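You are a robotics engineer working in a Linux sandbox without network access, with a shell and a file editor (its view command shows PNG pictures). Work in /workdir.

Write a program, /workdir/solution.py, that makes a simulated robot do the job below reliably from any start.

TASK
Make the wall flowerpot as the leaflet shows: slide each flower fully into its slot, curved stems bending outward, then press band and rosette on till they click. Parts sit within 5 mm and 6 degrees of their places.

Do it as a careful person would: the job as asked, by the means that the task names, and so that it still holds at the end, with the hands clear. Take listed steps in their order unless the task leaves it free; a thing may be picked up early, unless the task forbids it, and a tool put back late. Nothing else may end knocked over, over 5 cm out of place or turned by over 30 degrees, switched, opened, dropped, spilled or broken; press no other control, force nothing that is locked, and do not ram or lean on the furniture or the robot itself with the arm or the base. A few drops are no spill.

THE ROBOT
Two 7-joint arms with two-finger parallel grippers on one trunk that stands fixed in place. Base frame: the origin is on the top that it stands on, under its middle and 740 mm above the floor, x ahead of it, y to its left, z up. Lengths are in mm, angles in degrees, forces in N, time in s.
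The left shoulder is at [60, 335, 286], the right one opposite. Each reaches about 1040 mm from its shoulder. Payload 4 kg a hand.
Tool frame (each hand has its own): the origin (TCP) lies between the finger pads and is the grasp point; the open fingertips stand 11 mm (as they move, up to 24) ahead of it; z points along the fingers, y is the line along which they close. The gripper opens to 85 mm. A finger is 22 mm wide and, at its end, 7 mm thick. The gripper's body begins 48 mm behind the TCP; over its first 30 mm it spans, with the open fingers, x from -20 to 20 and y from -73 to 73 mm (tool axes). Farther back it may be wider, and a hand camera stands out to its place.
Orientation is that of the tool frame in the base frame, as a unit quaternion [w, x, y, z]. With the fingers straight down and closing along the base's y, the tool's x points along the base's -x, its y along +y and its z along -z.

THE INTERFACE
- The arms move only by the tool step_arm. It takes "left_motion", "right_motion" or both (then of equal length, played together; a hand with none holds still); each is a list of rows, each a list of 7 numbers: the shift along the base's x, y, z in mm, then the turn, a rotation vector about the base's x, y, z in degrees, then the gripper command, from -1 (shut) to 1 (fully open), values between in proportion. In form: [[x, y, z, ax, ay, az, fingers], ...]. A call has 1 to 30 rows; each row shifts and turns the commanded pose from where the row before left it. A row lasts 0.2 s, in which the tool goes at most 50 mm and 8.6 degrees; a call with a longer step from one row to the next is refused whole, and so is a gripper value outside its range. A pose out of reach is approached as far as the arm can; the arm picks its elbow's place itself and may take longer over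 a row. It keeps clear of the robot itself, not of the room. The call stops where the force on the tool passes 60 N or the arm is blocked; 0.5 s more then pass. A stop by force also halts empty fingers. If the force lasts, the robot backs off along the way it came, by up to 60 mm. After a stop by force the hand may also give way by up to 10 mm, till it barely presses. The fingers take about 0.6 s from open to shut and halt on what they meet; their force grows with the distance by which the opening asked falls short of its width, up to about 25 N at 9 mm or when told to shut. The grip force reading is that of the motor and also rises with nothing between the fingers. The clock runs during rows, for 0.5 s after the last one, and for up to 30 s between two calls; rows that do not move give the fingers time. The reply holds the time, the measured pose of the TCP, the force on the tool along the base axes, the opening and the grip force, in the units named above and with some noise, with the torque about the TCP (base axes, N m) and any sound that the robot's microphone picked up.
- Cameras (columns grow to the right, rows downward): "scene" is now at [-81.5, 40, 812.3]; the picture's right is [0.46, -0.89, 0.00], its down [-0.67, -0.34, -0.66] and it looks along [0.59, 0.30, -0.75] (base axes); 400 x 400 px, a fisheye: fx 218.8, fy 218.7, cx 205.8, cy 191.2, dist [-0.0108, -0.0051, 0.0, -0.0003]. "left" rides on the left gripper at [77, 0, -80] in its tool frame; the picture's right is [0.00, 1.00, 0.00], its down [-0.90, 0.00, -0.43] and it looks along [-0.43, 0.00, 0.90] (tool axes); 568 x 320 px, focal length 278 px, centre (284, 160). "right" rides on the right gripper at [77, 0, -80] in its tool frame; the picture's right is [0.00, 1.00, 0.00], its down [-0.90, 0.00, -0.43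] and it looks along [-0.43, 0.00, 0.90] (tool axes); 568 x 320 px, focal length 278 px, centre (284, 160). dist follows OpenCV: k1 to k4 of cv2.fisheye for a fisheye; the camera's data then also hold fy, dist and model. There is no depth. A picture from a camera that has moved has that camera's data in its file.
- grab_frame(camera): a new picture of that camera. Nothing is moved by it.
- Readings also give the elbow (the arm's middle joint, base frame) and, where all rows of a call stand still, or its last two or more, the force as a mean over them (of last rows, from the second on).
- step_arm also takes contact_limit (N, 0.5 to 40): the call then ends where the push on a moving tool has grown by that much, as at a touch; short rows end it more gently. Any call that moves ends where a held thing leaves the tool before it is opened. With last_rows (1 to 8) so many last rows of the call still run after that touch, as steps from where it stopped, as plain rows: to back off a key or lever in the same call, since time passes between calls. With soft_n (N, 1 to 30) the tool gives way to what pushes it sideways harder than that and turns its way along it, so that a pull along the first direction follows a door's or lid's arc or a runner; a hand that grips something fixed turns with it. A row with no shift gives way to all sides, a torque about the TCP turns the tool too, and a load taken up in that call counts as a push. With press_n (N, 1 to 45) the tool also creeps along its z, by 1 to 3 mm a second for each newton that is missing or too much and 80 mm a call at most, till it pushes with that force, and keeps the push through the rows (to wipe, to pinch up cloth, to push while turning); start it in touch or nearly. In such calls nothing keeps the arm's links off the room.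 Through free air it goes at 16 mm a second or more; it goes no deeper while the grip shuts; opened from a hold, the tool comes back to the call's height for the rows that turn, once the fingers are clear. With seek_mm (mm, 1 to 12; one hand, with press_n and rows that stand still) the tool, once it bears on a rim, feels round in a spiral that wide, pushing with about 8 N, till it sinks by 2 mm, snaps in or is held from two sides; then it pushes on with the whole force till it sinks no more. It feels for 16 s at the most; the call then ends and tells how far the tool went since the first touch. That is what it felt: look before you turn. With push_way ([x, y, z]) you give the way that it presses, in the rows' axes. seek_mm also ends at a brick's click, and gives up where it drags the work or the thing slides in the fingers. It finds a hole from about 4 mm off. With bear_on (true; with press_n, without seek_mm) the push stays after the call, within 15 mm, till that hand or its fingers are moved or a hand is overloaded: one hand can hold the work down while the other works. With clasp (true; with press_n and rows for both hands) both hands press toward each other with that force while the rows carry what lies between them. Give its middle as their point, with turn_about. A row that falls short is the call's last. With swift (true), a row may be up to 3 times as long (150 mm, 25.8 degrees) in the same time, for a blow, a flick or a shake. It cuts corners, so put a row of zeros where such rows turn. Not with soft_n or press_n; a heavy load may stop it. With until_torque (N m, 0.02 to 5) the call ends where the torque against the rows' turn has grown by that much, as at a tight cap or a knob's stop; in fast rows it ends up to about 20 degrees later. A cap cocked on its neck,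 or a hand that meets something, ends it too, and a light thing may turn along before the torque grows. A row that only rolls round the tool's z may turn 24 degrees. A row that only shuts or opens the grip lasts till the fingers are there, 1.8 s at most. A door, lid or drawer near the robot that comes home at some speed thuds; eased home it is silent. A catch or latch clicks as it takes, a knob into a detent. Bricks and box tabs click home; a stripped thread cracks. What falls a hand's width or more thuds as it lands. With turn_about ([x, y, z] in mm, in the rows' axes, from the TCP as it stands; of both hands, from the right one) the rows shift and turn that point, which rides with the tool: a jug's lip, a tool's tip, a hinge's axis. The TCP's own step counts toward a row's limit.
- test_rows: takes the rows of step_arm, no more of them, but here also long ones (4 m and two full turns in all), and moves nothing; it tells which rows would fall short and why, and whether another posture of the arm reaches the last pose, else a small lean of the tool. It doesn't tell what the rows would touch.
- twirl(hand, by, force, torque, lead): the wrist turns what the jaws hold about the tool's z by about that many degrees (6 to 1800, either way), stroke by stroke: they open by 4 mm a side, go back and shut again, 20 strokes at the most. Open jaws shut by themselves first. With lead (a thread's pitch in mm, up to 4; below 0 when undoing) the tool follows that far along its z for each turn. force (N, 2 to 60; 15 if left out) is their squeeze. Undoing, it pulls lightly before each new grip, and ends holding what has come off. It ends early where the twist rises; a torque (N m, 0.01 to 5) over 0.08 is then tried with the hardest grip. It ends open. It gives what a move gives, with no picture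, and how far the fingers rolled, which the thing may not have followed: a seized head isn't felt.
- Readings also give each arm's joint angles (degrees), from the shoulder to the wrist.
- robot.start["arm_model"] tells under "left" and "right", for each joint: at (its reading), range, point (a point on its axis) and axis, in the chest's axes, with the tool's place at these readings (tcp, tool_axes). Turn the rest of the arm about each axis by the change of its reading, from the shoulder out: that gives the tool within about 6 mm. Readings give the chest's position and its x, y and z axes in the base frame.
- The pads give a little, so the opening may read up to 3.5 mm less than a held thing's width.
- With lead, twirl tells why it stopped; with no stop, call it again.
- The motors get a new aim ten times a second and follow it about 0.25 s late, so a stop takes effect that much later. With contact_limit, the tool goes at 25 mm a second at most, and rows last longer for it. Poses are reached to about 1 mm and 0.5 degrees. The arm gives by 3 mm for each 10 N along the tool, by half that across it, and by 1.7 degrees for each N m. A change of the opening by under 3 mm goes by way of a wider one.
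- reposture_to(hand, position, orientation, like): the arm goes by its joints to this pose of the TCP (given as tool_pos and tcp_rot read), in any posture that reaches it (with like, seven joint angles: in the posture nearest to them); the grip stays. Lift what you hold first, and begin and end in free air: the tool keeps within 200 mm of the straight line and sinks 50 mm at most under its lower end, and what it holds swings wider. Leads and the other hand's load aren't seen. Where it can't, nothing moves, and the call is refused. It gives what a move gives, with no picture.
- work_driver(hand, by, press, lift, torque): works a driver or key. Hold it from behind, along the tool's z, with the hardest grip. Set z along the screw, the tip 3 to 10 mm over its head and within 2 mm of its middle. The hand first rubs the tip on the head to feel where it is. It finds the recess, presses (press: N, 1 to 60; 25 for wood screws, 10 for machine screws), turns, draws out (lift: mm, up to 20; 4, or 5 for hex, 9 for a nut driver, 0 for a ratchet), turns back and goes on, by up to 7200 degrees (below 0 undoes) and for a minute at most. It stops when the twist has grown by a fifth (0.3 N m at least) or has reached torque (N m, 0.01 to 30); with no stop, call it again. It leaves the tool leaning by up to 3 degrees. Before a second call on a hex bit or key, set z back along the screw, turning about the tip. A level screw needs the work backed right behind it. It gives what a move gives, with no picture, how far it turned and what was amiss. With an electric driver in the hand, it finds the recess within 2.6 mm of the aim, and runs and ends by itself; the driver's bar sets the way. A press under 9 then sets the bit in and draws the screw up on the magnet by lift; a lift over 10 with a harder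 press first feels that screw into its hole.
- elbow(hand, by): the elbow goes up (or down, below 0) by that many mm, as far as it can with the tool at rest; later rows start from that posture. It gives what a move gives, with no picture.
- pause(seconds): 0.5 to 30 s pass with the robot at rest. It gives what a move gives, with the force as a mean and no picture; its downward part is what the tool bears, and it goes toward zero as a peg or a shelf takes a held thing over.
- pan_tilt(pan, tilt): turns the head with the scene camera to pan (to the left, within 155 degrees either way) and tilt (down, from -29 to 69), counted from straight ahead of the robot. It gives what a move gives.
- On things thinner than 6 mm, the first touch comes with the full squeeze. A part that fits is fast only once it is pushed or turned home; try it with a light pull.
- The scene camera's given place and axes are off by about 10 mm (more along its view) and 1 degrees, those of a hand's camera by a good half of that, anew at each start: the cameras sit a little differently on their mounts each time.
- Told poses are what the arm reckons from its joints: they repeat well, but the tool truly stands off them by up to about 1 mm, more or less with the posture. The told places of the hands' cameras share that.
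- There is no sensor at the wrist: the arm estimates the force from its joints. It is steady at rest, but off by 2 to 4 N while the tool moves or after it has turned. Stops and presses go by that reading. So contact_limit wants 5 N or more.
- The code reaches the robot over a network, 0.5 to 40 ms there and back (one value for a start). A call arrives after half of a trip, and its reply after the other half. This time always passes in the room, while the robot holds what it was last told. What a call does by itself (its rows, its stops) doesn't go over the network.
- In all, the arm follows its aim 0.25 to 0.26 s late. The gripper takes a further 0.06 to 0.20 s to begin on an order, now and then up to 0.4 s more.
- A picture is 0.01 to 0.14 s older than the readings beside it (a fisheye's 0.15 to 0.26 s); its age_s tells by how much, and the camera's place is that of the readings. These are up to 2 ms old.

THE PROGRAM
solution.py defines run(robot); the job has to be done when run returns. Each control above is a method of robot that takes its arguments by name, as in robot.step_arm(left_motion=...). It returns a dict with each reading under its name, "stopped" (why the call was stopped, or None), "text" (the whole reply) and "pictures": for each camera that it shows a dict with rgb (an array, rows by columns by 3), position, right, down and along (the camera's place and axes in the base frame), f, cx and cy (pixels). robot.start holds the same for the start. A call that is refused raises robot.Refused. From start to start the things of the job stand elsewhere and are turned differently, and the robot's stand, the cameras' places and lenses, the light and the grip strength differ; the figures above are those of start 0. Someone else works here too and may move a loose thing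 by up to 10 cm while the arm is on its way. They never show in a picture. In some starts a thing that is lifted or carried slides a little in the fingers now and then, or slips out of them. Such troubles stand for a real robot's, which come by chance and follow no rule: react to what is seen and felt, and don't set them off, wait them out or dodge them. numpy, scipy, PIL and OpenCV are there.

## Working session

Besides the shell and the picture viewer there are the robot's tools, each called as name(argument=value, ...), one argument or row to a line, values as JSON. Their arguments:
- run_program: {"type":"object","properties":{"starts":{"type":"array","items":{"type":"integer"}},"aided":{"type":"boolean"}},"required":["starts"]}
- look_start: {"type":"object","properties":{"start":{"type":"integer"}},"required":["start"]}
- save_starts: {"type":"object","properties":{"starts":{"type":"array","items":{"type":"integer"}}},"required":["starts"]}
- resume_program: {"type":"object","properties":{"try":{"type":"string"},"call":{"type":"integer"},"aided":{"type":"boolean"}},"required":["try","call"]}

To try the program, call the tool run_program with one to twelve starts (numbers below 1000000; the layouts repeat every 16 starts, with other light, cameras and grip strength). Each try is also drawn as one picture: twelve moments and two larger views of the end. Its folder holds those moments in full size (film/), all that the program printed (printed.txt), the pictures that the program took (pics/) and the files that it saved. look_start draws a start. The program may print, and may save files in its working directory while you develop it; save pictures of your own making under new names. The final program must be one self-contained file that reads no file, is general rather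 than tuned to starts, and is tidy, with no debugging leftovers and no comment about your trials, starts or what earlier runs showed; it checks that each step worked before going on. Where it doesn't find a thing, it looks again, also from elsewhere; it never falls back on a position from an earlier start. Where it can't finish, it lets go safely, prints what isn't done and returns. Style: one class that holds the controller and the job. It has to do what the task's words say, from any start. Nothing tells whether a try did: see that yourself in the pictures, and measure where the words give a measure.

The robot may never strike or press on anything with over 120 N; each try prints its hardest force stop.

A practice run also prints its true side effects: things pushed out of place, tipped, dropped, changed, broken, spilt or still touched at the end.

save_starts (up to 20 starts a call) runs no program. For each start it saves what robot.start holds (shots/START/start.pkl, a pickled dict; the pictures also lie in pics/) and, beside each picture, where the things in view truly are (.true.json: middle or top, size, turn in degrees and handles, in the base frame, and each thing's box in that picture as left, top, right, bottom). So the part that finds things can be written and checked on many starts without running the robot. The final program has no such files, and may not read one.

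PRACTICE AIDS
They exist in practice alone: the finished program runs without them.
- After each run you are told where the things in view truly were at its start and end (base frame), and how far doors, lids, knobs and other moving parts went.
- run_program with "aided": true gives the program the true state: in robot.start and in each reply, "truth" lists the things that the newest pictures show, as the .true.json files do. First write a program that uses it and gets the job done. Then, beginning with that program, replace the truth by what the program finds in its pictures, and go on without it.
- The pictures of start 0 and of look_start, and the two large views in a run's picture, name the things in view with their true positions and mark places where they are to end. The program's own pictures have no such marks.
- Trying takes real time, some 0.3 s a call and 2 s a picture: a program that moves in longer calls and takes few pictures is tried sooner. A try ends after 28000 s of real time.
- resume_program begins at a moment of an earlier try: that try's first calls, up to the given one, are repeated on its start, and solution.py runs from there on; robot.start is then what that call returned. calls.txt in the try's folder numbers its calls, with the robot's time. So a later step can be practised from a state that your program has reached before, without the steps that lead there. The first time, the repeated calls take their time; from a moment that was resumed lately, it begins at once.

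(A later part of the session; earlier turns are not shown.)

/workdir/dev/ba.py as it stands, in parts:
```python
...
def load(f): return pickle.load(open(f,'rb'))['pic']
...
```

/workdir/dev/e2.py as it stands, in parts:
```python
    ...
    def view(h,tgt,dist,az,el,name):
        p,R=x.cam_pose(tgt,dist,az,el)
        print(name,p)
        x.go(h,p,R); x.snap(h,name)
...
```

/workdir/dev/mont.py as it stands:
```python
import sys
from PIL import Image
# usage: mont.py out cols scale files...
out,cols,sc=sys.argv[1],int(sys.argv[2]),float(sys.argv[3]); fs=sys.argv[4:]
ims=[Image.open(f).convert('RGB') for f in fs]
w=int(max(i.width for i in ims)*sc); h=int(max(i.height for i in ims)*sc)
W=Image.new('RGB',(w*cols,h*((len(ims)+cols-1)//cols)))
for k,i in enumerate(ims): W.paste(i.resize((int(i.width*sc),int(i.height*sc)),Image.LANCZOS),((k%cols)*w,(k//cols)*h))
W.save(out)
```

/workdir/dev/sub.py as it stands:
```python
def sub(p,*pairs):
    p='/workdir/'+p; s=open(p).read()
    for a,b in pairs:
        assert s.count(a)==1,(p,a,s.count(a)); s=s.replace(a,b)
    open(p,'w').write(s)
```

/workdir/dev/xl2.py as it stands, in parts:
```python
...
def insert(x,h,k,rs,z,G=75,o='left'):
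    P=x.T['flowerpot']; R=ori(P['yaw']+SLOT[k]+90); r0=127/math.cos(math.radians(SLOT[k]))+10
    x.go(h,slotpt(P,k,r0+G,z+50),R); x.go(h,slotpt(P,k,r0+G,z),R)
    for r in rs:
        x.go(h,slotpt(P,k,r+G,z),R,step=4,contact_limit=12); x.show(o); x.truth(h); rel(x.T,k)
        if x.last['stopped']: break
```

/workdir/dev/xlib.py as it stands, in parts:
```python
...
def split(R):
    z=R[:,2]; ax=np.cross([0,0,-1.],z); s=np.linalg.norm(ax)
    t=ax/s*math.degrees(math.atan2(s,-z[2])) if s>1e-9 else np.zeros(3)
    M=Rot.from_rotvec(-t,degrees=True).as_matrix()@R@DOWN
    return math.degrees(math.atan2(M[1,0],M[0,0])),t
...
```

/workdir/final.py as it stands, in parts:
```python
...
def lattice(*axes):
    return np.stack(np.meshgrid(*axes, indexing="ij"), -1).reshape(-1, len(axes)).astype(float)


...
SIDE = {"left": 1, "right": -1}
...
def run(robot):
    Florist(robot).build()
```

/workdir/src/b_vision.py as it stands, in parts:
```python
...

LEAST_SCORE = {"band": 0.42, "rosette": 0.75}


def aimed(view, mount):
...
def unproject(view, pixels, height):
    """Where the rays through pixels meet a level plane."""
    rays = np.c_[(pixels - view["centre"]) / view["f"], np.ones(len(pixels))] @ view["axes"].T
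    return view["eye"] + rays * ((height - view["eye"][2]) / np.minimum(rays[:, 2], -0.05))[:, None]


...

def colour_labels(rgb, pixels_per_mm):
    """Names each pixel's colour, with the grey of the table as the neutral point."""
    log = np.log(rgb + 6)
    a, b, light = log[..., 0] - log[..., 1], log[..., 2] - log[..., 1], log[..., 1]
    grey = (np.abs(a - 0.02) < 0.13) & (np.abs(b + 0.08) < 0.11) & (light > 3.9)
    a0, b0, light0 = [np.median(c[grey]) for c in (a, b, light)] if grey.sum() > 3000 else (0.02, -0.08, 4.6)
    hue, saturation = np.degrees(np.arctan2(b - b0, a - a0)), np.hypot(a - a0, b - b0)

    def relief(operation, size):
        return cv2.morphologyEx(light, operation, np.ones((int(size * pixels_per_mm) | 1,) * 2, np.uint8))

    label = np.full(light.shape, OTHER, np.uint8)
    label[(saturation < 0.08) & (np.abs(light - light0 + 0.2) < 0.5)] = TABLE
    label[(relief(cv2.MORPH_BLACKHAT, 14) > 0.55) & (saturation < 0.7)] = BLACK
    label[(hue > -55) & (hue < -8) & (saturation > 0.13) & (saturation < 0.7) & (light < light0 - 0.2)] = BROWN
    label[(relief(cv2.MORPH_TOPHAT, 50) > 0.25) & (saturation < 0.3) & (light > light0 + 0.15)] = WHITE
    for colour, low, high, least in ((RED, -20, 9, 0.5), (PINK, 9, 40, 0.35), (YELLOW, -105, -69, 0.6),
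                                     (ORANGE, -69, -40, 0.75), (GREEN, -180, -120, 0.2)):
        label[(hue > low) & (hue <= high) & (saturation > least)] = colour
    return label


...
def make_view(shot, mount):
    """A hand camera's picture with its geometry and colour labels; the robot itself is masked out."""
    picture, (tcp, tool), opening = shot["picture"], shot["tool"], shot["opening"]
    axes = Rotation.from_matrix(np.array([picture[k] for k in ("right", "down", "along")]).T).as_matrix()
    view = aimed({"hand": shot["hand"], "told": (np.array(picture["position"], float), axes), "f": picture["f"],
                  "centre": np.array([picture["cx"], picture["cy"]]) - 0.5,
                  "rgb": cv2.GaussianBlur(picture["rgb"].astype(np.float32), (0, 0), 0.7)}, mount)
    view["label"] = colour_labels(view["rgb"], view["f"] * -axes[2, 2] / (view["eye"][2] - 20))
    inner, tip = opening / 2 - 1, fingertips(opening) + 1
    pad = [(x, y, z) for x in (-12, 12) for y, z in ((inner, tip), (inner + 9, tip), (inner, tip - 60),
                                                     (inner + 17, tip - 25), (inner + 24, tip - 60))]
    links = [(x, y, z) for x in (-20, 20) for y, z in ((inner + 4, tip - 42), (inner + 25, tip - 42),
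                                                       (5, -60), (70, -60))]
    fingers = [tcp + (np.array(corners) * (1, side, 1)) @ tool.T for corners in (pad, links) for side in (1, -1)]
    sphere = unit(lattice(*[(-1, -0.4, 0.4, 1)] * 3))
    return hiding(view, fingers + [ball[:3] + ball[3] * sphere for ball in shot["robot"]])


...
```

```bash
cd /workdir && cat src/a_shapes.py | sed -n 1,199p | cut -c1-160 | grep -v "^$" | head -170
```

```text
"""Assembles the wall flowerpot: five flowers into their slots, then band and rosette.
Lengths are in mm and angles in degrees. A pose on the table is (x, y, heading).
"""
from contextlib import suppress
from itertools import product
import cv2
import numpy as np
from scipy import ndimage
from scipy.optimize import least_squares
from scipy.spatial import cKDTree
from scipy.spatial.transform import Rotation
# ---------------------------------------------------------------- plane geometry
def wrap(angle, period=360):
    return (angle + period / 2) % period - period / 2
def placed(points, pose):
    """Points (n, 2 or 3) of a part at one pose, or at each of an array of poses."""
    points, pose = np.asarray(points, float), np.asarray(pose, float)[..., None, :]
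    cos, sin = np.cos(np.radians(pose[..., 2])), np.sin(np.radians(pose[..., 2]))
    columns = [pose[..., 0] + cos * points[:, 0] - sin * points[:, 1],
               pose[..., 1] + sin * points[:, 0] + cos * points[:, 1]]
    if points.shape[1] == 3:
        columns.append(np.broadcast_to(points[:, 2], columns[0].shape))
    return np.stack(columns, -1)
def compose(pose, local):
    """A pose given in the frame of another (or of an array of others), in the base frame."""
    pose = np.asarray(pose, float)
    return np.concatenate([placed([local[:2]], pose)[..., 0, :], wrap(pose[..., 2:] + local[2])], -1)
def relative(frame, pose):
    """A pose as seen from a frame."""
    x, y = placed([np.subtract(pose[:2], frame[:2])], (0, 0, -frame[2]))[0]
    return np.array([x, y, wrap(pose[2] - frame[2])])
def near(pose, other, distance, angle):
    return np.hypot(*np.subtract(pose[:2], other[:2])) < distance and abs(wrap(pose[2] - other[2])) < angle
def mean_pose(poses):
    return compose(poses[0], np.mean([relative(poses[0], pose) for pose in poses], 0))
def unit(vectors):
    return vectors / np.maximum(np.linalg.norm(vectors, axis=-1, keepdims=True), 1e-9)
def lattice(*axes):
    return np.stack(np.meshgrid(*axes, indexing="ij"), -1).reshape(-1, len(axes)).astype(float)
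def circle(x, y, radius):
    angles = np.radians(np.arange(0, 360, 30))
    return np.c_[x + radius * np.cos(angles), y + radius * np.sin(angles)]
def both_sides(half):
    """An outline from its half on the left of the x axis."""
    return np.array(half + [(x, -y) for x, y in half[::-1] if y], float)
def depth_in(outline, points):
    """How far points lie inside an outline; negative outside."""
    contour = outline.astype(np.float32)
    return np.array([cv2.pointPolygonTest(contour, (float(x), float(y)), True) for x, y in points[:, :2]])
# ---------------------------------------------------------------- the kit
OTHER, TABLE, RED, PINK, YELLOW, ORANGE, GREEN, BROWN, WHITE, BLACK, HIDDEN = range(11)
ASTER = both_sides([(0, 15.5), (11, 22), (23, 24), (39, 27.5), (22, 15), (46, 14), (26, 5), (50, 0)])
TULIP = both_sides([(0, 14.7), (6, 20.5), (19, 24), (34, 25), (54.7, 23), (48.5, 15.8), (55.3, 7.6), (50.8, 0)])
CALYX = both_sides([(-44, 5), (-18, 7.5), (0, 14.5)])
LEAF = np.array([(-0.8, 6), (1, 13.4), (7.2, 21), (17.6, 25.6), (31, 26.8), (27, 17), (21, 10.3), (15, 6)])
def flower(colour, head, head_pose, bend, leaf_at, side):
    """Slabs (colour, outline, bottom, top) of a flower: origin at its tip, x along the shank.
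    side is 1 or -1 for a stem that bends left or right, 0 for the straight one.
    """
    spine = np.array([(5.5, 0), (80, 0)] + bend, float)
    slabs = [(colour, placed(head, head_pose), 0, 22),
             (GREEN, placed(CALYX, head_pose), 0, 22),
             (BROWN, np.vstack([spine + (0, 6), spine[::-1] - (0, 6)]), 7, 19)]
    slabs += [(GREEN, (LEAF + (leaf_at, 0)) * (1, s), 13, 17) for s in ((1,) if side else (1, -1))]
    return [(c, outline * (1, side or 1), bottom, top) for c, outline, bottom, top in slabs]
def band():
    """Slabs of the band: origin between its holes, x toward its straight edge."""
    middles = np.arange(77, -78, -22)
    arc = np.radians(np.arange(90, 270, 30))
    scallops = [(-6.9 + 11 * np.cos(a), y + 11 * np.sin(a)) for y in middles for a in arc]
    outline = np.array(scallops + [(-6.9, -88), (10.3, -88), (10.3, 88)])
    return ([(WHITE, outline, None, 12)] + [(RED, circle(-10.5, y, 3.1), 12, 12) for y in middles]
            + [(BLACK, circle(0, y, 3.6), 12, 12) for y in (44, -44)])
def rosette():
    """Slabs of the rosette: a petal points along x."""
    angles = np.radians(np.arange(0, 360, 3))
    radius = 17 + 3.6 * np.abs(np.cos(5 * angles)) ** 0.5
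    return [(YELLOW, np.c_[radius * np.cos(angles), radius * np.sin(angles)], 0, 12),
            (ORANGE, circle(0, 0, 8.8), 12, 16)]
def model(slabs):
    """What the vision and the planner need of a part: sample points on its faces and edges."""
    spots, halo, rim, body = [], [], [], []
    for index, (colour, outline, bottom, top) in enumerate(slabs):
        others = slabs[:index] + slabs[index + 1:]
        area = cv2.contourArea(outline.astype(np.float32), True)
        pitch = np.clip(np.sqrt(abs(area)) / 7, 1.5, 8)
        grid = lattice(*[np.arange(low + pitch / 2, high, pitch) for low, high in zip(outline.min(0), outline.max(0))])
        keep = depth_in(outline, grid) > 1.2
        for _, other, _, height in slabs[index + 1:]:
            keep &= (depth_in(other, grid) < -1) | (height < top)
        spots += [(x, y, top, colour) for x, y in grid[keep]]
        sides = np.roll(outline, -1, 0) - outline
        lengths = np.linalg.norm(sides, axis=1)
        ends = np.cumsum(lengths)
        marks = np.arange(1, ends[-1], np.clip(ends[-1] / 60, 2.2, 5))
        k = np.searchsorted(ends, marks)
        along = sides[k] / lengths[k, None]
        points = outline[k] + along * (marks - ends[k] + lengths[k])[:, None]
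        normals = np.sign(area) * along[:, ::-1] * (1, -1)
        low, high = np.full(len(k), np.nan if bottom is None else bottom, float), np.full(len(k), top)
        for _, other, _, height in others:
            low[depth_in(other, points + 1.5 * normals) > 0] = height
        visible = ~(low > top)
        rim.append(np.c_[points, normals, low, high, np.full(len(k), colour)][visible])
        outside = points + 5 * normals
        halo.append(np.c_[outside, high, np.full(len(k), colour)][depth_in(outline, outside) < -4][::2])
        body.append(np.vstack([points[::2], grid[keep][::3]]))
    spots = np.array(spots)
    colours, group, counts = np.unique(spots[:, 3], return_inverse=True, return_counts=True)
    return {"spots": spots, "weight": 1 / np.sqrt(counts[group]), "halo": np.vstack(halo), "rim": np.vstack(rim),
            "body": np.vstack(body), "colour": slabs[0][0], "top": slabs[0][3],
            "anchor": spots[spots[:, 3] == slabs[0][0], :2].mean(0),
            "area": cv2.contourArea(slabs[0][1].astype(np.float32))}
TULIP_STEM = (PINK, TULIP, (186.2, 11.7, 12.3), [(110, 0.5), (143.9, 3.3)], 90.6)
ASTER_STEM = (RED, ASTER, (164.4, 17.7, 22.9), [(102, 0.8), (122.9, 3.9)], 90.9)
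POT_FACE, POT_OUTLINE = both_sides([(-57.3, 63.8), (45.4, 97.8)]), both_sides([(-58, 64), (58, 102.5)])
PARTS = {
    "pot": dict(model([(RED, POT_FACE, 29, 29)]), body=model([(RED, POT_OUTLINE, 0, 29)])["body"]),
    "yellow aster": model(flower(YELLOW, ASTER, (200.3, 0, 0), [(156.8, 0)], 103.5, 0)),
    "left tulip": model(flower(*TULIP_STEM, 1)),
    "right tulip": model(flower(*TULIP_STEM, -1)),
    "left aster": model(flower(*ASTER_STEM, 1)),
    "right aster": model(flower(*ASTER_STEM, -1)),
    "band": model(band()),
    "rosette": model(rosette()),
}
SLOTS = {"yellow aster": 0, "left tulip": 16, "right tulip": -16, "left aster": 32, "right aster": -32}
SLOT_APEX, MOUTH, SEATED = -69.5, 127, 71
PERIOD = {"rosette": 36}
CENTRE_PEG, PLATE = (-18, 0, 0), 29
ON_PEGS = {"band": (36, 0, 0), "rosette": CENTRE_PEG}
BALANCE = {name: (145 if abs(angle) > 20 else 170, 12 * np.sign(angle)) for name, angle in SLOTS.items()}
def solid(name, pose, lift=0):
    """The points around a part, for masking what it hides."""
    outline = placed(PARTS[name]["body"], pose)
    return np.vstack([np.c_[outline, np.full(len(outline), lift + z)] for z in (0, PARTS[name]["top"])])
def in_lane(pot, name, radius):
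    """The pose of a flower in line with its slot, its tip at a radius from where the slots meet."""
    return compose(pot, compose((SLOT_APEX, 0, SLOTS[name]), (radius, 0, 0)))
def mouth_radius(name, aside):
    """The radius at which something in the lane, reaching out so far to both sides, meets the pot."""
    angle = np.radians(abs(SLOTS[name]))
    return (MOUTH + aside * np.sin(angle)) / np.cos(angle)
def lane_start(pot, name):
    return in_lane(pot, name, mouth_radius(name, 6) + 7)
def set_down_at(pot, name):
    """Where a part is carried to, for a pot at a pose."""
    return lane_start(pot, name) if name in SLOTS else compose(pot, ON_PEGS.get(name, (0, 0, 0)))
```

save_starts(
  starts=[5000,5001,5002,5003,5004,5005,5006,5007,5008,5009,5010,5011,5012,5013,5014,5015,5016,5017,5018,5019],
)

```text
shots/5000: start.pkl, pics/000_scene.true.json, pics/000_right.true.json, pics/000_left.true.json
shots/5001: start.pkl, pics/000_scene.true.json, pics/000_right.true.json, pics/000_left.true.json
shots/5002: start.pkl, pics/000_scene.true.json, pics/000_right.true.json, pics/000_left.true.json
shots/5003: start.pkl, pics/000_scene.true.json, pics/000_right.true.json, pics/000_left.true.json
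shots/5004: start.pkl, pics/000_scene.true.json, pics/000_right.true.json, pics/000_left.true.json
shots/5005: start.pkl, pics/000_scene.true.json, pics/000_right.true.json, pics/000_left.true.json
shots/5006: start.pkl, pics/000_scene.true.json, pics/000_right.true.json, pics/000_left.true.json
shots/5007: start.pkl, pics/000_scene.true.json, pics/000_right.true.json, pics/000_left.true.json
shots/5008: start.pkl, pics/000_scene.true.json, pics/000_right.true.json, pics/000_left.true.json
shots/5009: start.pkl, pics/000_scene.true.json, pics/000_right.true.json, pics/000_left.true.json
shots/5010: start.pkl, pics/000_scene.true.json, pics/000_right.true.json, pics/000_left.true.json
shots/5011: start.pkl, pics/000_scene.true.json, pics/000_right.true.json, pics/000_left.true.json
shots/5012: start.pkl, pics/000_scene.true.json, pics/000_right.true.json, pics/000_left.true.json
shots/5013: start.pkl, pics/000_scene.true.json, pics/000_right.true.json, pics/000_left.true.json
shots/5014: start.pkl, pics/000_scene.true.json, pics/000_right.true.json, pics/000_left.true.json
shots/5015: start.pkl, pics/000_scene.true.json, pics/000_right.true.json, pics/000_left.true.json
shots/5016: start.pkl, pics/000_scene.true.json, pics/000_right.true.json, pics/000_left.true.json
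shots/5017: start.pkl, pics/000_scene.true.json, pics/000_right.true.json, pics/000_left.true.json
shots/5018: start.pkl, pics/000_scene.true.json, pics/000_right.true.json, pics/000_left.true.json
shots/5019: start.pkl, pics/000_scene.true.json, pics/000_right.true.json, pics/000_left.true.json
```

```bash
cd /workdir && ls shots && ls shots/5000 shots/5000/pics; cat dev/sub.py; cat dev/mockall.sh; sed -n 1,60p dev/mock.py
```

```text
0
1
10
11
12
13
14
15
2
3
4
5
5000
5001
5002
5003
5004
5005
5006
5007
5008
5009
5010
5011
5012
5013
5014
5015
5016
5017
5018
5019
6
7
8
9
shots/5000:
pics
start.pkl

shots/5000/pics:
000_left.json
000_left.png
000_left.true.json
000_right.json
000_right.png
000_right.true.json
000_scene.json
000_scene.png
000_scene.true.json
def sub(p,*pairs):
    p='/workdir/'+p; s=open(p).read()
    for a,b in pairs:
        assert s.count(a)==1,(p,a,s.count(a)); s=s.replace(a,b)
    open(p,'w').write(s)
cd /workdir; (python dev/mock.py 0 1 2 3 4 5 6 7 > /tmp/mock_a.txt 2>&1 & python dev/mock.py 8 9 10 11 12 13 14 15 > /tmp/mock_b.txt 2>&1; wait); cat /tmp/mock_a.txt /tmp/mock_b.txt | sed -E 's/ \([lr]-?[0-9]+,[0-9]+\)//g'
# planning-only run of the job on the charted layouts
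exec(open('/workdir/dev/t.py').read()); exec(open('/workdir/src/e_job.py').read())
TB=pickle.load(open('/workdir/dev/tables.pkl','rb'))
ab=lambda m:''.join(w[0] for w in m.split())
class M(Florist):
    def __init__(s,tb,T):
        s.table=dict(tb,barred={h:[] for h in SIDE},leeway=0); s.poses=s.table['poses']=dict(T); s.load=None; s.clicked={}; s.entered=set(); s.doubtful=set(); s.strays=set(); s.misses=dict.fromkeys(PARTS,0); s.straightened=dict.fromkeys(SLOTS,0); s.seat=None; s.reviewed=False; s.log=[]
    def planned(s,planner,*a):
        for leeway in (0,5,10):
            plan=planner(dict(s.table,leeway=leeway),*a)
            if plan is not None:
                if leeway: s.log.append(f'[{planner.__name__[-5:]}{leeway}]')
                return plan
    def carry(s,name,plan):
        g=plan['grip']; s.log.append(('' if near(plan['goal'],s.goal(name),1,1) else 'P:')+ab(name)+'/'+plan['hand'][0]+(str(int(g['stance'][4])) if g['stance'][4] else '')+('S' if name in SLOTS and g['at']<100 else '')); return True
    def put_down(s,name,plan): s.record(name,plan['goal'])
    def press_on(s,name,plan): s.poses[name]=plan['goal']; s.clicked[name]=True
    def drag(s,name):
        p=s.planned(plan_drag,name)
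        if p is None: raise LookupError('there is no way to move the '+name)
        s.misses[name]+=1; s.log.append('DRAG:%s/%s%d%s'%(ab(name),p['hand'][0],p['hold'][4],(p['goal']-s.poses[name])[:2])); s.record(name,p['goal'])
    def review(s): s.reviewed=True
    def slide_in(s,name):
        p=s.planned(plan_slide,s.poses['pot'],name); h=p['hold']; s.log.append('(%s%d,%d)'%(p['hand'][0],wrap(h[2]+(180 if h[4]<0 else 0)-180),abs(h[4]))); s.entered.add(name); s.poses[name]=in_lane(s.poses['pot'],name,SEATED)
if __name__=='__main__':
  for n in (map(int,sys.argv[1:]) if sys.argv[1:] else TB):
    m=M(*TB[n]); t=time.time(); m.site=m.planned(choose_site); t1=time.time()-t
    try: m.work()
    except Exception as e: m.log.append('FAIL '+repr(e))
    print(n,'%.0f+%.0fs'%(t1,time.time()-t-t1),m.site,*m.log,flush=True)
```

save_starts(
  starts=[5020,5021,5022,5023,5024,5025,5026,5027,5028,5029,5030,5031,5032,5033,5034,5035,5036,5037,5038,5039],
)

```text
shots/5020: start.pkl, pics/000_scene.true.json, pics/000_right.true.json, pics/000_left.true.json
shots/5021: start.pkl, pics/000_scene.true.json, pics/000_right.true.json, pics/000_left.true.json
shots/5022: start.pkl, pics/000_scene.true.json, pics/000_right.true.json, pics/000_left.true.json
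shots/5023: start.pkl, pics/000_scene.true.json, pics/000_right.true.json, pics/000_left.true.json
shots/5024: start.pkl, pics/000_scene.true.json, pics/000_right.true.json, pics/000_left.true.json
shots/5025: start.pkl, pics/000_scene.true.json, pics/000_right.true.json, pics/000_left.true.json
shots/5026: start.pkl, pics/000_scene.true.json, pics/000_right.true.json, pics/000_left.true.json
shots/5027: start.pkl, pics/000_scene.true.json, pics/000_right.true.json, pics/000_left.true.json
shots/5028: start.pkl, pics/000_scene.true.json, pics/000_right.true.json, pics/000_left.true.json
shots/5029: start.pkl, pics/000_scene.true.json, pics/000_right.true.json, pics/000_left.true.json
shots/5030: start.pkl, pics/000_scene.true.json, pics/000_right.true.json, pics/000_left.true.json
shots/5031: start.pkl, pics/000_scene.true.json, pics/000_right.true.json, pics/000_left.true.json
shots/5032: start.pkl, pics/000_scene.true.json, pics/000_right.true.json, pics/000_left.true.json
shots/5033: start.pkl, pics/000_scene.true.json, pics/000_right.true.json, pics/000_left.true.json
shots/5034: start.pkl, pics/000_scene.true.json, pics/000_right.true.json, pics/000_left.true.json
shots/5035: start.pkl, pics/000_scene.true.json, pics/000_right.true.json, pics/000_left.true.json
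shots/5036: start.pkl, pics/000_scene.true.json, pics/000_right.true.json, pics/000_left.true.json
shots/5037: start.pkl, pics/000_scene.true.json, pics/000_right.true.json, pics/000_left.true.json
shots/5038: start.pkl, pics/000_scene.true.json, pics/000_right.true.json, pics/000_left.true.json
shots/5039: start.pkl, pics/000_scene.true.json, pics/000_right.true.json, pics/000_left.true.json
```

save_starts(
  starts=[5040,5041,5042,5043,5044,5045,5046,5047,5048,5049,5050,5051,5052,5053,5054,5055,5056,5057,5058,5059],
)

```text
shots/5040: start.pkl, pics/000_scene.true.json, pics/000_right.true.json, pics/000_left.true.json
shots/5041: start.pkl, pics/000_scene.true.json, pics/000_right.true.json, pics/000_left.true.json
shots/5042: start.pkl, pics/000_scene.true.json, pics/000_right.true.json, pics/000_left.true.json
shots/5043: start.pkl, pics/000_scene.true.json, pics/000_right.true.json, pics/000_left.true.json
shots/5044: start.pkl, pics/000_scene.true.json, pics/000_right.true.json, pics/000_left.true.json
shots/5045: start.pkl, pics/000_scene.true.json, pics/000_right.true.json, pics/000_left.true.json
shots/5046: start.pkl, pics/000_scene.true.json, pics/000_right.true.json, pics/000_left.true.json
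shots/5047: start.pkl, pics/000_scene.true.json, pics/000_right.true.json, pics/000_left.true.json
shots/5048: start.pkl, pics/000_scene.true.json, pics/000_right.true.json, pics/000_left.true.json
shots/5049: start.pkl, pics/000_scene.true.json, pics/000_right.true.json, pics/000_left.true.json
shots/5050: start.pkl, pics/000_scene.true.json, pics/000_right.true.json, pics/000_left.true.json
shots/5051: start.pkl, pics/000_scene.true.json, pics/000_right.true.json, pics/000_left.true.json
shots/5052: start.pkl, pics/000_scene.true.json, pics/000_right.true.json, pics/000_left.true.json
shots/5053: start.pkl, pics/000_scene.true.json, pics/000_right.true.json, pics/000_left.true.json
shots/5054: start.pkl, pics/000_scene.true.json, pics/000_right.true.json, pics/000_left.true.json
shots/5055: start.pkl, pics/000_scene.true.json, pics/000_right.true.json, pics/000_left.true.json
shots/5056: start.pkl, pics/000_scene.true.json, pics/000_right.true.json, pics/000_left.true.json
shots/5057: start.pkl, pics/000_scene.true.json, pics/000_right.true.json, pics/000_left.true.json
shots/5058: start.pkl, pics/000_scene.true.json, pics/000_right.true.json, pics/000_left.true.json
shots/5059: start.pkl, pics/000_scene.true.json, pics/000_right.true.json, pics/000_left.true.json
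```

save_starts(
  starts=[5060,5061,5062,5063,5064,5065,5066,5067,5068,5069,5070,5071,5072,5073,5074,5075,5076,5077,5078,5079],
)

```text
shots/5060: start.pkl, pics/000_scene.true.json, pics/000_right.true.json, pics/000_left.true.json
shots/5061: start.pkl, pics/000_scene.true.json, pics/000_right.true.json, pics/000_left.true.json
shots/5062: start.pkl, pics/000_scene.true.json, pics/000_right.true.json, pics/000_left.true.json
shots/5063: start.pkl, pics/000_scene.true.json, pics/000_right.true.json, pics/000_left.true.json
shots/5064: start.pkl, pics/000_scene.true.json, pics/000_right.true.json, pics/000_left.true.json
shots/5065: start.pkl, pics/000_scene.true.json, pics/000_right.true.json, pics/000_left.true.json
shots/5066: start.pkl, pics/000_scene.true.json, pics/000_right.true.json, pics/000_left.true.json
shots/5067: start.pkl, pics/000_scene.true.json, pics/000_right.true.json, pics/000_left.true.json
shots/5068: start.pkl, pics/000_scene.true.json, pics/000_right.true.json, pics/000_left.true.json
shots/5069: start.pkl, pics/000_scene.true.json, pics/000_right.true.json, pics/000_left.true.json
shots/5070: start.pkl, pics/000_scene.true.json, pics/000_right.true.json, pics/000_left.true.json
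shots/5071: start.pkl, pics/000_scene.true.json, pics/000_right.true.json, pics/000_left.true.json
shots/5072: start.pkl, pics/000_scene.true.json, pics/000_right.true.json, pics/000_left.true.json
shots/5073: start.pkl, pics/000_scene.true.json, pics/000_right.true.json, pics/000_left.true.json
shots/5074: start.pkl, pics/000_scene.true.json, pics/000_right.true.json, pics/000_left.true.json
shots/5075: start.pkl, pics/000_scene.true.json, pics/000_right.true.json, pics/000_left.true.json
shots/5076: start.pkl, pics/000_scene.true.json, pics/000_right.true.json, pics/000_left.true.json
shots/5077: start.pkl, pics/000_scene.true.json, pics/000_right.true.json, pics/000_left.true.json
shots/5078: start.pkl, pics/000_scene.true.json, pics/000_right.true.json, pics/000_left.true.json
shots/5079: start.pkl, pics/000_scene.true.json, pics/000_right.true.json, pics/000_left.true.json
```

save_starts(
  starts=[5080,5081,5082,5083,5084,5085,5086,5087,5088,5089,5090,5091,5092,5093,5094,5095,5096,5097,5098,5099],
)

```text
shots/5080: start.pkl, pics/000_scene.true.json, pics/000_right.true.json, pics/000_left.true.json
shots/5081: start.pkl, pics/000_scene.true.json, pics/000_right.true.json, pics/000_left.true.json
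shots/5082: start.pkl, pics/000_scene.true.json, pics/000_right.true.json, pics/000_left.true.json
shots/5083: start.pkl, pics/000_scene.true.json, pics/000_right.true.json, pics/000_left.true.json
shots/5084: start.pkl, pics/000_scene.true.json, pics/000_right.true.json, pics/000_left.true.json
shots/5085: start.pkl, pics/000_scene.true.json, pics/000_right.true.json, pics/000_left.true.json
shots/5086: start.pkl, pics/000_scene.true.json, pics/000_right.true.json, pics/000_left.true.json
shots/5087: start.pkl, pics/000_scene.true.json, pics/000_right.true.json, pics/000_left.true.json
shots/5088: start.pkl, pics/000_scene.true.json, pics/000_right.true.json, pics/000_left.true.json
shots/5089: start.pkl, pics/000_scene.true.json, pics/000_right.true.json, pics/000_left.true.json
shots/5090: start.pkl, pics/000_scene.true.json, pics/000_right.true.json, pics/000_left.true.json
shots/5091: start.pkl, pics/000_scene.true.json, pics/000_right.true.json, pics/000_left.true.json
shots/5092: start.pkl, pics/000_scene.true.json, pics/000_right.true.json, pics/000_left.true.json
shots/5093: start.pkl, pics/000_scene.true.json, pics/000_right.true.json, pics/000_left.true.json
shots/5094: start.pkl, pics/000_scene.true.json, pics/000_right.true.json, pics/000_left.true.json
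shots/5095: start.pkl, pics/000_scene.true.json, pics/000_right.true.json, pics/000_left.true.json
shots/5096: start.pkl, pics/000_scene.true.json, pics/000_right.true.json, pics/000_left.true.json
shots/5097: start.pkl, pics/000_scene.true.json, pics/000_right.true.json, pics/000_left.true.json
shots/5098: start.pkl, pics/000_scene.true.json, pics/000_right.true.json, pics/000_left.true.json
shots/5099: start.pkl, pics/000_scene.true.json, pics/000_right.true.json, pics/000_left.true.json
```

save_starts(
  starts=[5100,5101,5102,5103,5104,5105,5106,5107,5108,5109,5110,5111,5112,5113,5114,5115,5116,5117,5118,5119],
)

```text
shots/5100: start.pkl, pics/000_scene.true.json, pics/000_right.true.json, pics/000_left.true.json
shots/5101: start.pkl, pics/000_scene.true.json, pics/000_right.true.json, pics/000_left.true.json
shots/5102: start.pkl, pics/000_scene.true.json, pics/000_right.true.json, pics/000_left.true.json
shots/5103: start.pkl, pics/000_scene.true.json, pics/000_right.true.json, pics/000_left.true.json
shots/5104: start.pkl, pics/000_scene.true.json, pics/000_right.true.json, pics/000_left.true.json
shots/5105: start.pkl, pics/000_scene.true.json, pics/000_right.true.json, pics/000_left.true.json
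shots/5106: start.pkl, pics/000_scene.true.json, pics/000_right.true.json, pics/000_left.true.json
shots/5107: start.pkl, pics/000_scene.true.json, pics/000_right.true.json, pics/000_left.true.json
shots/5108: start.pkl, pics/000_scene.true.json, pics/000_right.true.json, pics/000_left.true.json
shots/5109: start.pkl, pics/000_scene.true.json, pics/000_right.true.json, pics/000_left.true.json
shots/5110: start.pkl, pics/000_scene.true.json, pics/000_right.true.json, pics/000_left.true.json
shots/5111: start.pkl, pics/000_scene.true.json, pics/000_right.true.json, pics/000_left.true.json
shots/5112: start.pkl, pics/000_scene.true.json, pics/000_right.true.json, pics/000_left.true.json
shots/5113: start.pkl, pics/000_scene.true.json, pics/000_right.true.json, pics/000_left.true.json
shots/5114: start.pkl, pics/000_scene.true.json, pics/000_right.true.json, pics/000_left.true.json
shots/5115: start.pkl, pics/000_scene.true.json, pics/000_right.true.json, pics/000_left.true.json
shots/5116: start.pkl, pics/000_scene.true.json, pics/000_right.true.json, pics/000_left.true.json
shots/5117: start.pkl, pics/000_scene.true.json, pics/000_right.true.json, pics/000_left.true.json
shots/5118: start.pkl, pics/000_scene.true.json, pics/000_right.true.json, pics/000_left.true.json
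shots/5119: start.pkl, pics/000_scene.true.json, pics/000_right.true.json, pics/000_left.true.json
```

save_starts(
  starts=[5120,5121,5122,5123,5124,5125,5126,5127,5128,5129,5130,5131,5132,5133,5134,5135,5136,5137,5138,5139],
)

```text
shots/5120: start.pkl, pics/000_scene.true.json, pics/000_right.true.json, pics/000_left.true.json
shots/5121: start.pkl, pics/000_scene.true.json, pics/000_right.true.json, pics/000_left.true.json
shots/5122: start.pkl, pics/000_scene.true.json, pics/000_right.true.json, pics/000_left.true.json
shots/5123: start.pkl, pics/000_scene.true.json, pics/000_right.true.json, pics/000_left.true.json
shots/5124: start.pkl, pics/000_scene.true.json, pics/000_right.true.json, pics/000_left.true.json
shots/5125: start.pkl, pics/000_scene.true.json, pics/000_right.true.json, pics/000_left.true.json
shots/5126: start.pkl, pics/000_scene.true.json, pics/000_right.true.json, pics/000_left.true.json
shots/5127: start.pkl, pics/000_scene.true.json, pics/000_right.true.json, pics/000_left.true.json
shots/5128: start.pkl, pics/000_scene.true.json, pics/000_right.true.json, pics/000_left.true.json
shots/5129: start.pkl, pics/000_scene.true.json, pics/000_right.true.json, pics/000_left.true.json
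shots/5130: start.pkl, pics/000_scene.true.json, pics/000_right.true.json, pics/000_left.true.json
shots/5131: start.pkl, pics/000_scene.true.json, pics/000_right.true.json, pics/000_left.true.json
shots/5132: start.pkl, pics/000_scene.true.json, pics/000_right.true.json, pics/000_left.true.json
shots/5133: start.pkl, pics/000_scene.true.json, pics/000_right.true.json, pics/000_left.true.json
shots/5134: start.pkl, pics/000_scene.true.json, pics/000_right.true.json, pics/000_left.true.json
shots/5135: start.pkl, pics/000_scene.true.json, pics/000_right.true.json, pics/000_left.true.json
shots/5136: start.pkl, pics/000_scene.true.json, pics/000_right.true.json, pics/000_left.true.json
shots/5137: start.pkl, pics/000_scene.true.json, pics/000_right.true.json, pics/000_left.true.json
shots/5138: start.pkl, pics/000_scene.true.json, pics/000_right.true.json, pics/000_left.true.json
shots/5139: start.pkl, pics/000_scene.true.json, pics/000_right.true.json, pics/000_left.true.json
```

```bash
cd /workdir && cat > dev/cast2.py <<'EOF'
import glob,numpy as np,cv2
from PIL import Image
from scipy import ndimage
rows=[]
for f in sorted(glob.glob('shots/5*/pics/000_[lr]*.png')):
    raw=np.array(Image.open(f).convert('RGB')).astype(np.float32); rgb=cv2.GaussianBlur(raw,(0,0),0.7)
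    log=np.log(rgb+6); a,b,l=log[...,0]-log[...,1],log[...,2]-log[...,1],log[...,1]
    ok=l>3.3; ok[:80]=False
    H=ndimage.gaussian_filter(np.histogram2d(a[ok],b[ok],bins=100,range=[(-1,1),(-1,1)],weights=np.exp(l[ok]))[0],1.5); i,j=np.unravel_index(H.argmax(),H.shape)
    g=ok&(np.hypot(a-(i*.02-.99),b-(j*.02-.99))<.08)
    noise=np.median(np.abs((raw-cv2.GaussianBlur(raw,(0,0),2))[...,1][g]))*1.48
    gr=np.hypot(*np.gradient(rgb[...,1])); g2=np.hypot(*np.gradient(cv2.GaussianBlur(raw,(0,0),3)[...,1]))
    rows.append((f,np.median(a[g]),np.median(b[g]),np.median(l[g]),g.mean(),noise,np.percentile(gr,99.7)/np.percentile(g2,99.7),(raw.max(2)>250).mean()))
A=np.array([r[1:] for r in rows]); np.set_printoptions(suppress=True,linewidth=200)
print(len(A)); print(np.percentile(A,[0,1,10,50,90,99,100],axis=0).round(2))
Z=np.abs(A-np.median(A,0))/(1.48*np.median(np.abs(A-np.median(A,0)),0)+.003); Z[:,3]=0; Z[:,6]/=5
o=np.argsort(-Z.max(1))[:16]
for k in o: print(rows[k][0],A[k].round(2),Z[k].argmax(),Z[k].max().round(1))
import subprocess; subprocess.run(['python','dev/mont.py','dev/m_out.png','4','0.62']+[rows[k][0] for k in o])
EOF
python dev/cast2.py
```

```text
282
[[-0.02 -0.4   4.    0.19  0.81  1.62  0.  ]
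 [-0.01 -0.39  4.05  0.22  0.84  1.89  0.  ]
 [ 0.07 -0.36  4.15  0.41  1.    2.31  0.  ]
 [ 0.17 -0.31  4.31  0.51  1.49  2.85  0.  ]
 [ 0.22 -0.13  4.56  0.6   2.29  3.48  0.  ]
 [ 0.25 -0.03  4.86  0.63  2.7   4.01  0.04]
 [ 0.3  -0.    4.92  0.64  2.76  4.44  0.05]]
shots/5062/pics/000_left.png [-0.01 -0.    4.66  0.27  1.    2.33  0.  ] 1 7.2
shots/5017/pics/000_right.png [-0.02 -0.01  4.63  0.26  2.18  3.56  0.  ] 1 7.0
shots/5127/pics/000_right.png [-0.   -0.01  4.89  0.26  1.    2.02  0.05] 1 6.9
shots/5046/pics/000_left.png [-0.01 -0.04  4.57  0.37  2.5   4.44  0.  ] 1 6.3
shots/5048/pics/000_right.png [-0.02 -0.04  4.66  0.27  1.16  1.69  0.  ] 1 6.3
shots/5047/pics/000_left.png [ 0.02 -0.04  4.68  0.44  1.03  3.21  0.  ] 1 6.3
shots/5015/pics/000_left.png [ 0.01 -0.05  4.56  0.43  1.25  3.04  0.  ] 1 6.0
shots/5014/pics/000_left.png [ 0.04 -0.06  4.86  0.35  2.28  3.48  0.  ] 1 5.9
shots/5057/pics/000_right.png [ 0.   -0.06  4.84  0.26  2.74  2.2   0.  ] 1 5.8
shots/5008/pics/000_right.png [-0.01 -0.06  4.79  0.25  0.99  2.74  0.  ] 1 5.8
shots/5097/pics/000_right.png [ 0.05 -0.06  4.64  0.25  1.12  4.06  0.  ] 1 5.7
shots/5088/pics/000_left.png [ 0.03 -0.06  4.67  0.41  1.57  3.25  0.  ] 1 5.7
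shots/5041/pics/000_left.png [ 0.   -0.07  4.64  0.44  1.54  4.35  0.  ] 1 5.7
shots/5032/pics/000_right.png [ 0.07 -0.07  4.69  0.23  2.43  2.1   0.  ] 1 5.6
shots/5104/pics/000_left.png [ 0.03 -0.07  4.6   0.3   1.29  3.67  0.  ] 1 5.6
shots/5111/pics/000_right.png [ 0.04 -0.07  4.8   0.26  1.1   1.96  0.  ] 1 5.6
```

View /workdir/dev/m_out.png

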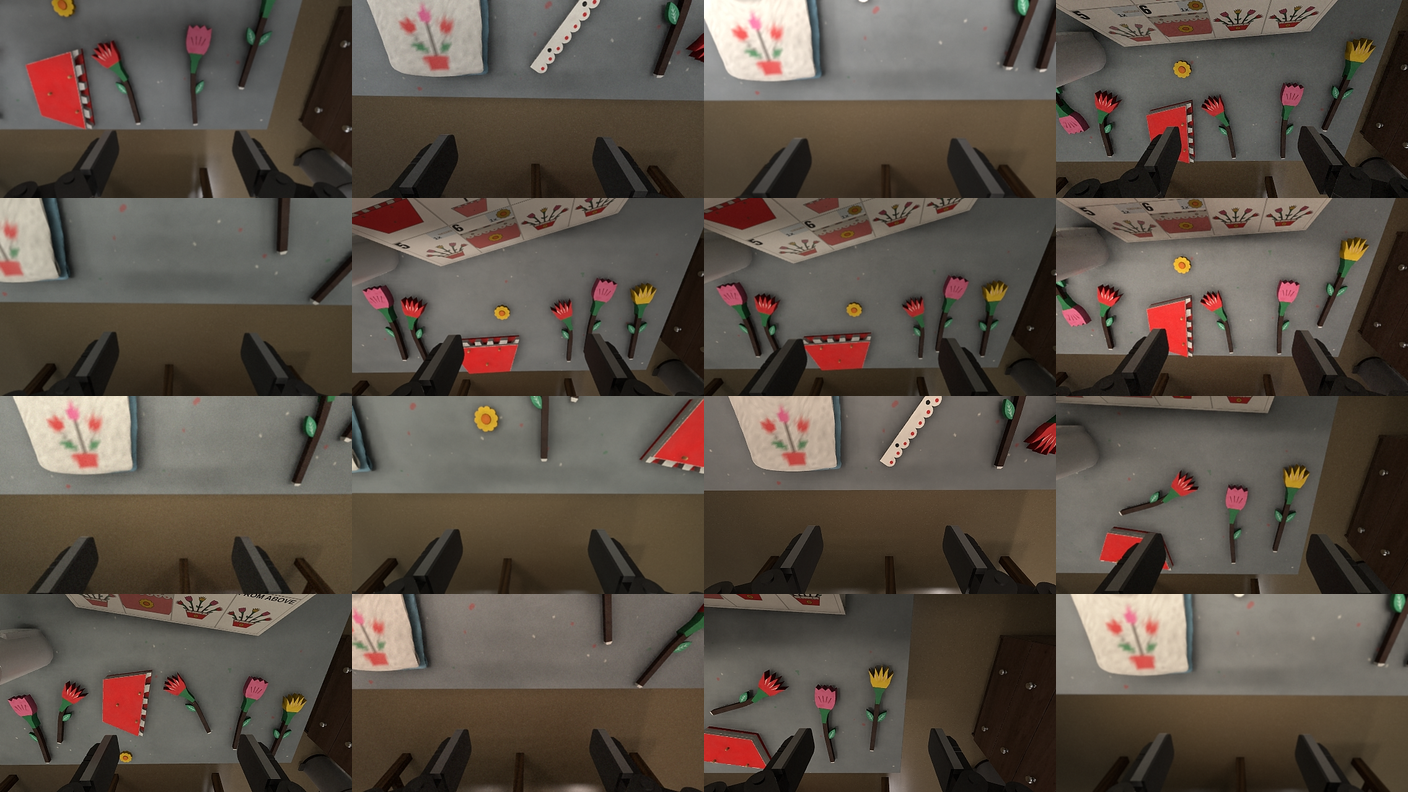

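```bash
cd /workdir && python - <<'EOF'
import sys; sys.path.insert(0,'dev')
from sub import sub
sub('src/b_vision.py',
('''def colour_labels(rgb, pixels_per_mm):
    """Names each pixel's colour, with the grey of the table as the neutral point."""
    log = np.log(rgb + 6)
    a, b, light = log[..., 0] - log[..., 1], log[..., 2] - log[..., 1], log[..., 1]
    grey = (np.abs(a - 0.02) < 0.13) & (np.abs(b + 0.08) < 0.11) & (light > 3.9)
    a0, b0, light0 = [np.median(c[grey]) for c in (a, b, light)] if grey.sum() > 3000 else (0.02, -0.08, 4.6)
    hue, saturation = np.degrees(np.arctan2(b - b0, a - a0)), np.hypot(a - a0, b - b0)
''','''def table_colour(view):
    """The colour that the camera gives the table: the commonest on the strip before the robot, bright before dark."""
    rows, columns = view["rgb"].shape[:2]
    pixels = lattice(np.arange(0, columns, 6), np.arange(0, rows, 6))
    colours = view["rgb"][tuple(pixels.T[::-1].astype(int))] + 1
    x, y = unproject(view, pixels, 0)[:, :2].T
    weights = colours[:, 1] * np.where((x > 50) & (x < 400) & (np.abs(y) < 600), 1, 0.05)
    tints = np.log(colours[:, ::2] / colours[:, 1:2])
    counts, *bounds = np.histogram2d(*tints.T, 80, [(-0.8, 0.8)] * 2, weights=weights)
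    peak = np.unravel_index(ndimage.gaussian_filter(counts, 1.5).argmax(), counts.shape)
    misfit = np.hypot(*(tints - [np.mean(bound[k:k + 2]) for bound, k in zip(bounds, peak)]).T)
    return np.median(colours[misfit < misfit.min() + 0.1], 0)


def colour_labels(rgb, pixels_per_mm):
    """Names each pixel's colour, in a picture that is balanced to make the table grey."""
    log = np.log(rgb + 6)
    a, b, light = log[..., 0] - log[..., 1], log[..., 2] - log[..., 1], log[..., 1] - np.log(GREY + 6)
    hue, saturation = np.degrees(np.arctan2(b, a)), np.hypot(a, b)
'''))
EOF
cat > dev/cast3.py <<'EOF'
exec(open('/workdir/dev/t.py').read())
import json
from PIL import Image
def pre(f):
    p=json.load(open(f[:-4]+'.json')); axes=Rotation.from_matrix(np.array([p[k] for k in ("right","down","along")]).T).as_matrix()
    return dict(eye=np.array(p['position'],float),axes=axes,f=p['f'],centre=np.array([p['cx'],p['cy']])-.5,rgb=cv2.GaussianBlur(np.array(Image.open(f).convert('RGB')).astype(np.float32),(0,0),.7))
def abl(c): return np.log([c[0]/c[1],c[2]/c[1],c[1]])
if __name__=='__main__':
    fs=sorted(glob.glob('shots/5*/pics/000_[lr]*.png'))+glob.glob('runs/055_start242/pics/000_[lr]*.png')
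    A=np.array([abl(table_colour(pre(f))) for f in fs]); print(np.percentile(A,[0,1,10,50,90,99,100],axis=0))
    Z=np.abs(A-np.median(A,0))/(1.48*np.median(np.abs(A-np.median(A,0)),0)); o=np.argsort(-Z.max(1))[:12]
    for k in o: print(fs[k],A[k],Z[k].max().round(1))
    import subprocess; subprocess.run(['python','dev/mont.py','dev/m_out.png','4','0.62']+[fs[k] for k in o])
EOF
python dev/cast3.py
```

```text
[[-0.36 -0.4   4.06]
 [-0.07 -0.33  4.22]
 [-0.03 -0.12  4.47]
 [ 0.02 -0.07  4.65]
 [ 0.07 -0.02  4.82]
 [ 0.18  0.02  4.97]
 [ 0.23  0.15  5.06]]
runs/055_start242/pics/000_left.png [-0.36  0.15  4.83] 10.3
shots/5124/pics/000_left.png [ 0.23 -0.4   4.24] 9.1
shots/5040/pics/000_left.png [ 0.19 -0.35  4.06] 7.8
shots/5042/pics/000_left.png [ 0.17 -0.34  4.2 ] 7.5
shots/5116/pics/000_left.png [ 0.19 -0.33  4.25] 7.2
shots/5106/pics/000_left.png [ 0.17 -0.32  4.32] 7.0
shots/5011/pics/000_left.png [ 0.16 -0.31  4.45] 6.6
shots/5132/pics/000_left.png [ 0.18 -0.3   4.15] 6.4
shots/5060/pics/000_right.png [ 0.18 -0.28  4.22] 5.9
shots/5071/pics/000_left.png [ 0.15 -0.14  4.62] 3.6
shots/5019/pics/000_right.png [-0.11  0.02  4.69] 3.4
shots/5108/pics/000_left.png [-0.06  0.03  4.49] 2.8
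```

View /workdir/dev/m_out.png

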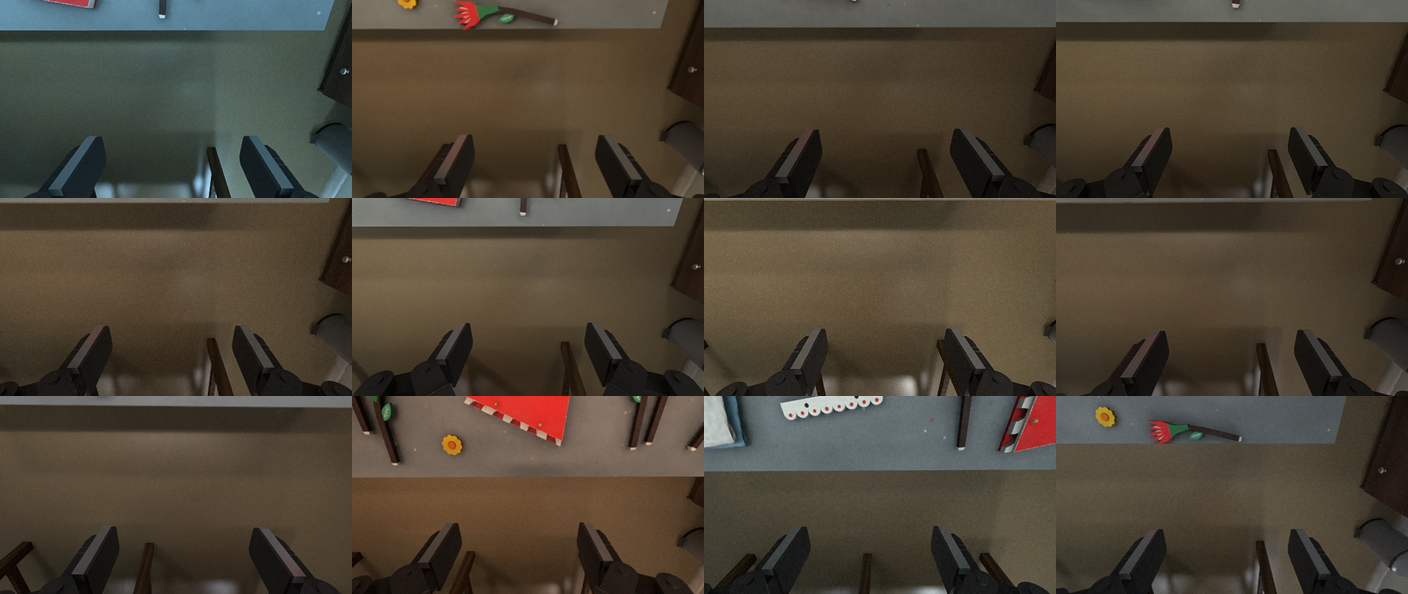

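```bash
cd /workdir && python - <<'EOF'
import sys; sys.path.insert(0,'dev')
from sub import sub
sub('src/b_vision.py',
('''LEAST_SCORE = {"band": 0.42, "rosette": 0.75}
''','''LEAST_SCORE = {"band": 0.42, "rosette": 0.75}
GREY = 96  # the table's value in a balanced picture
'''),
('''    return np.median(colours[misfit < misfit.min() + 0.1], 0)
''','''    alike = colours[misfit < misfit.min() + 0.1]
    return np.median(alike[alike[:, 1] >= 0.45 * np.median(alike[:, 1])], 0)
'''),
('''    colours = view["rgb"][tuple(pixels.T[::-1].astype(int))] + 1
''','''    colours = np.maximum(view["rgb"][tuple(pixels.T[::-1].astype(int))], 1)
'''),
('(np.abs(light - light0 + 0.2) < 0.5)','(np.abs(light + 0.2) < 0.5)'),
('(light < light0 - 0.2)','(light < -0.2)'),
('(light > light0 + 0.15)','(light > 0.15)'),
('''    view["label"] = colour_labels(''','''    view["rgb"] *= GREY / table_colour(view)
    view["label"] = colour_labels('''),
)
EOF
cat > dev/cast4.py <<'EOF'
exec(open('/workdir/dev/cast3.py').read().split("if __name__")[0])
def old(rgb):
    log=np.log(rgb+6); a,b,l=log[...,0]-log[...,1],log[...,2]-log[...,1],log[...,1]
    g=(np.abs(a-.02)<.13)&(np.abs(b+.08)<.11)&(l>3.9)
    return np.array([np.median(c[g]) for c in (a,b,l)])
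D=[];N=[];S=[]
for d in sorted(glob.glob('runs/05[45]_start*')):
    for h in SIDE:
        fs=sorted(glob.glob(d+f'/pics/*_{h}.png'))[1:]; C=[]
        for f in fs:
            v=pre(f); c=table_colour(v); n=abl(c+6); C.append(n[[0,1,2]])
            if not('242' in d and h=='left'):
                o=old(v['rgb']); D.append(n-o); N.append(f)
        C=np.array(C); S.append(np.abs(C-np.median(C,0)).max(0))
D=np.array(D); print(len(D)); print(np.percentile(D,[0,.5,5,50,95,99.5,100],axis=0)); print('spread in run',np.max(S,0))
for k in np.argsort(-np.abs(D[:,2]))[:6]: print(N[k],D[k])
EOF
time python dev/cast4.py; python dev/off.py 055_start242 104 113
```

```text
1641
[[-0.03 -0.02 -0.12]
 [-0.01 -0.01 -0.06]
 [-0.01 -0.   -0.01]
 [-0.    0.    0.  ]
 [ 0.01  0.01  0.01]
 [ 0.02  0.01  0.03]
 [ 0.02  0.02  0.06]]
spread in run [0.03 0.03 0.44]
runs/055_start247/pics/342_right.png [ 0.    0.   -0.12]
runs/055_start247/pics/350_left.png [-0.01  0.01 -0.09]
runs/055_start246/pics/441_right.png [ 0.01 -0.   -0.08]
runs/055_start247/pics/511_left.png [-0.01  0.01 -0.08]
runs/055_start247/pics/498_left.png [ 0.01 -0.   -0.08]
runs/054_start235/pics/267_left.png [ 0.    0.   -0.06]
{'left': array([ 1.17, -0.06,  8.35,  0.26,  0.18, -0.04]), 'right': array([ 0.67, -5.  , 13.6 ,  0.03, -0.36,  0.95])}
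106 l [365. 142. -15. 178.  15.] ra[ 356.2  -23.7 -171.7] 0.88/0.8 ya[217.6 183.3 -15.4] 0.96/1.0
109 l [310. 157. 165. 229.   5.] la[431.1 349.4 175.5] 0.80/0.9 lt[424.3 -85.5 178.9] 0.86/0.9 p[157.8 199.8 -15.2] 0.99/1.0 ra[ 357.3  -21.2 -171.6] 0.88/1.0
111 l [284. 163. 165. 219. -15.] la[430.9 350.  175.6] 0.82/0.9 p[158.2 199.7 -15.1] 0.99/1.0 ra[ 357.5  -21.  -171.7] 0.81/0.8 rt[398.7 416.4 175.6] 0.84/0.9 r[79.6 60.6 15.8] 0.88/1.0
113 l [166. 139. -85. 287.  30.] la[429.7 348.  175.3] 0.89/1.0 p[157.7 198.5 -15.2] 0.94/1.0 r[78.9 59.8  0.1] 1.00/1.0 ya[217.1 183.8 -15.3] 0.91/0.9
real	0m25.916s
user	0m23.933s
sys	0m0.610s
```

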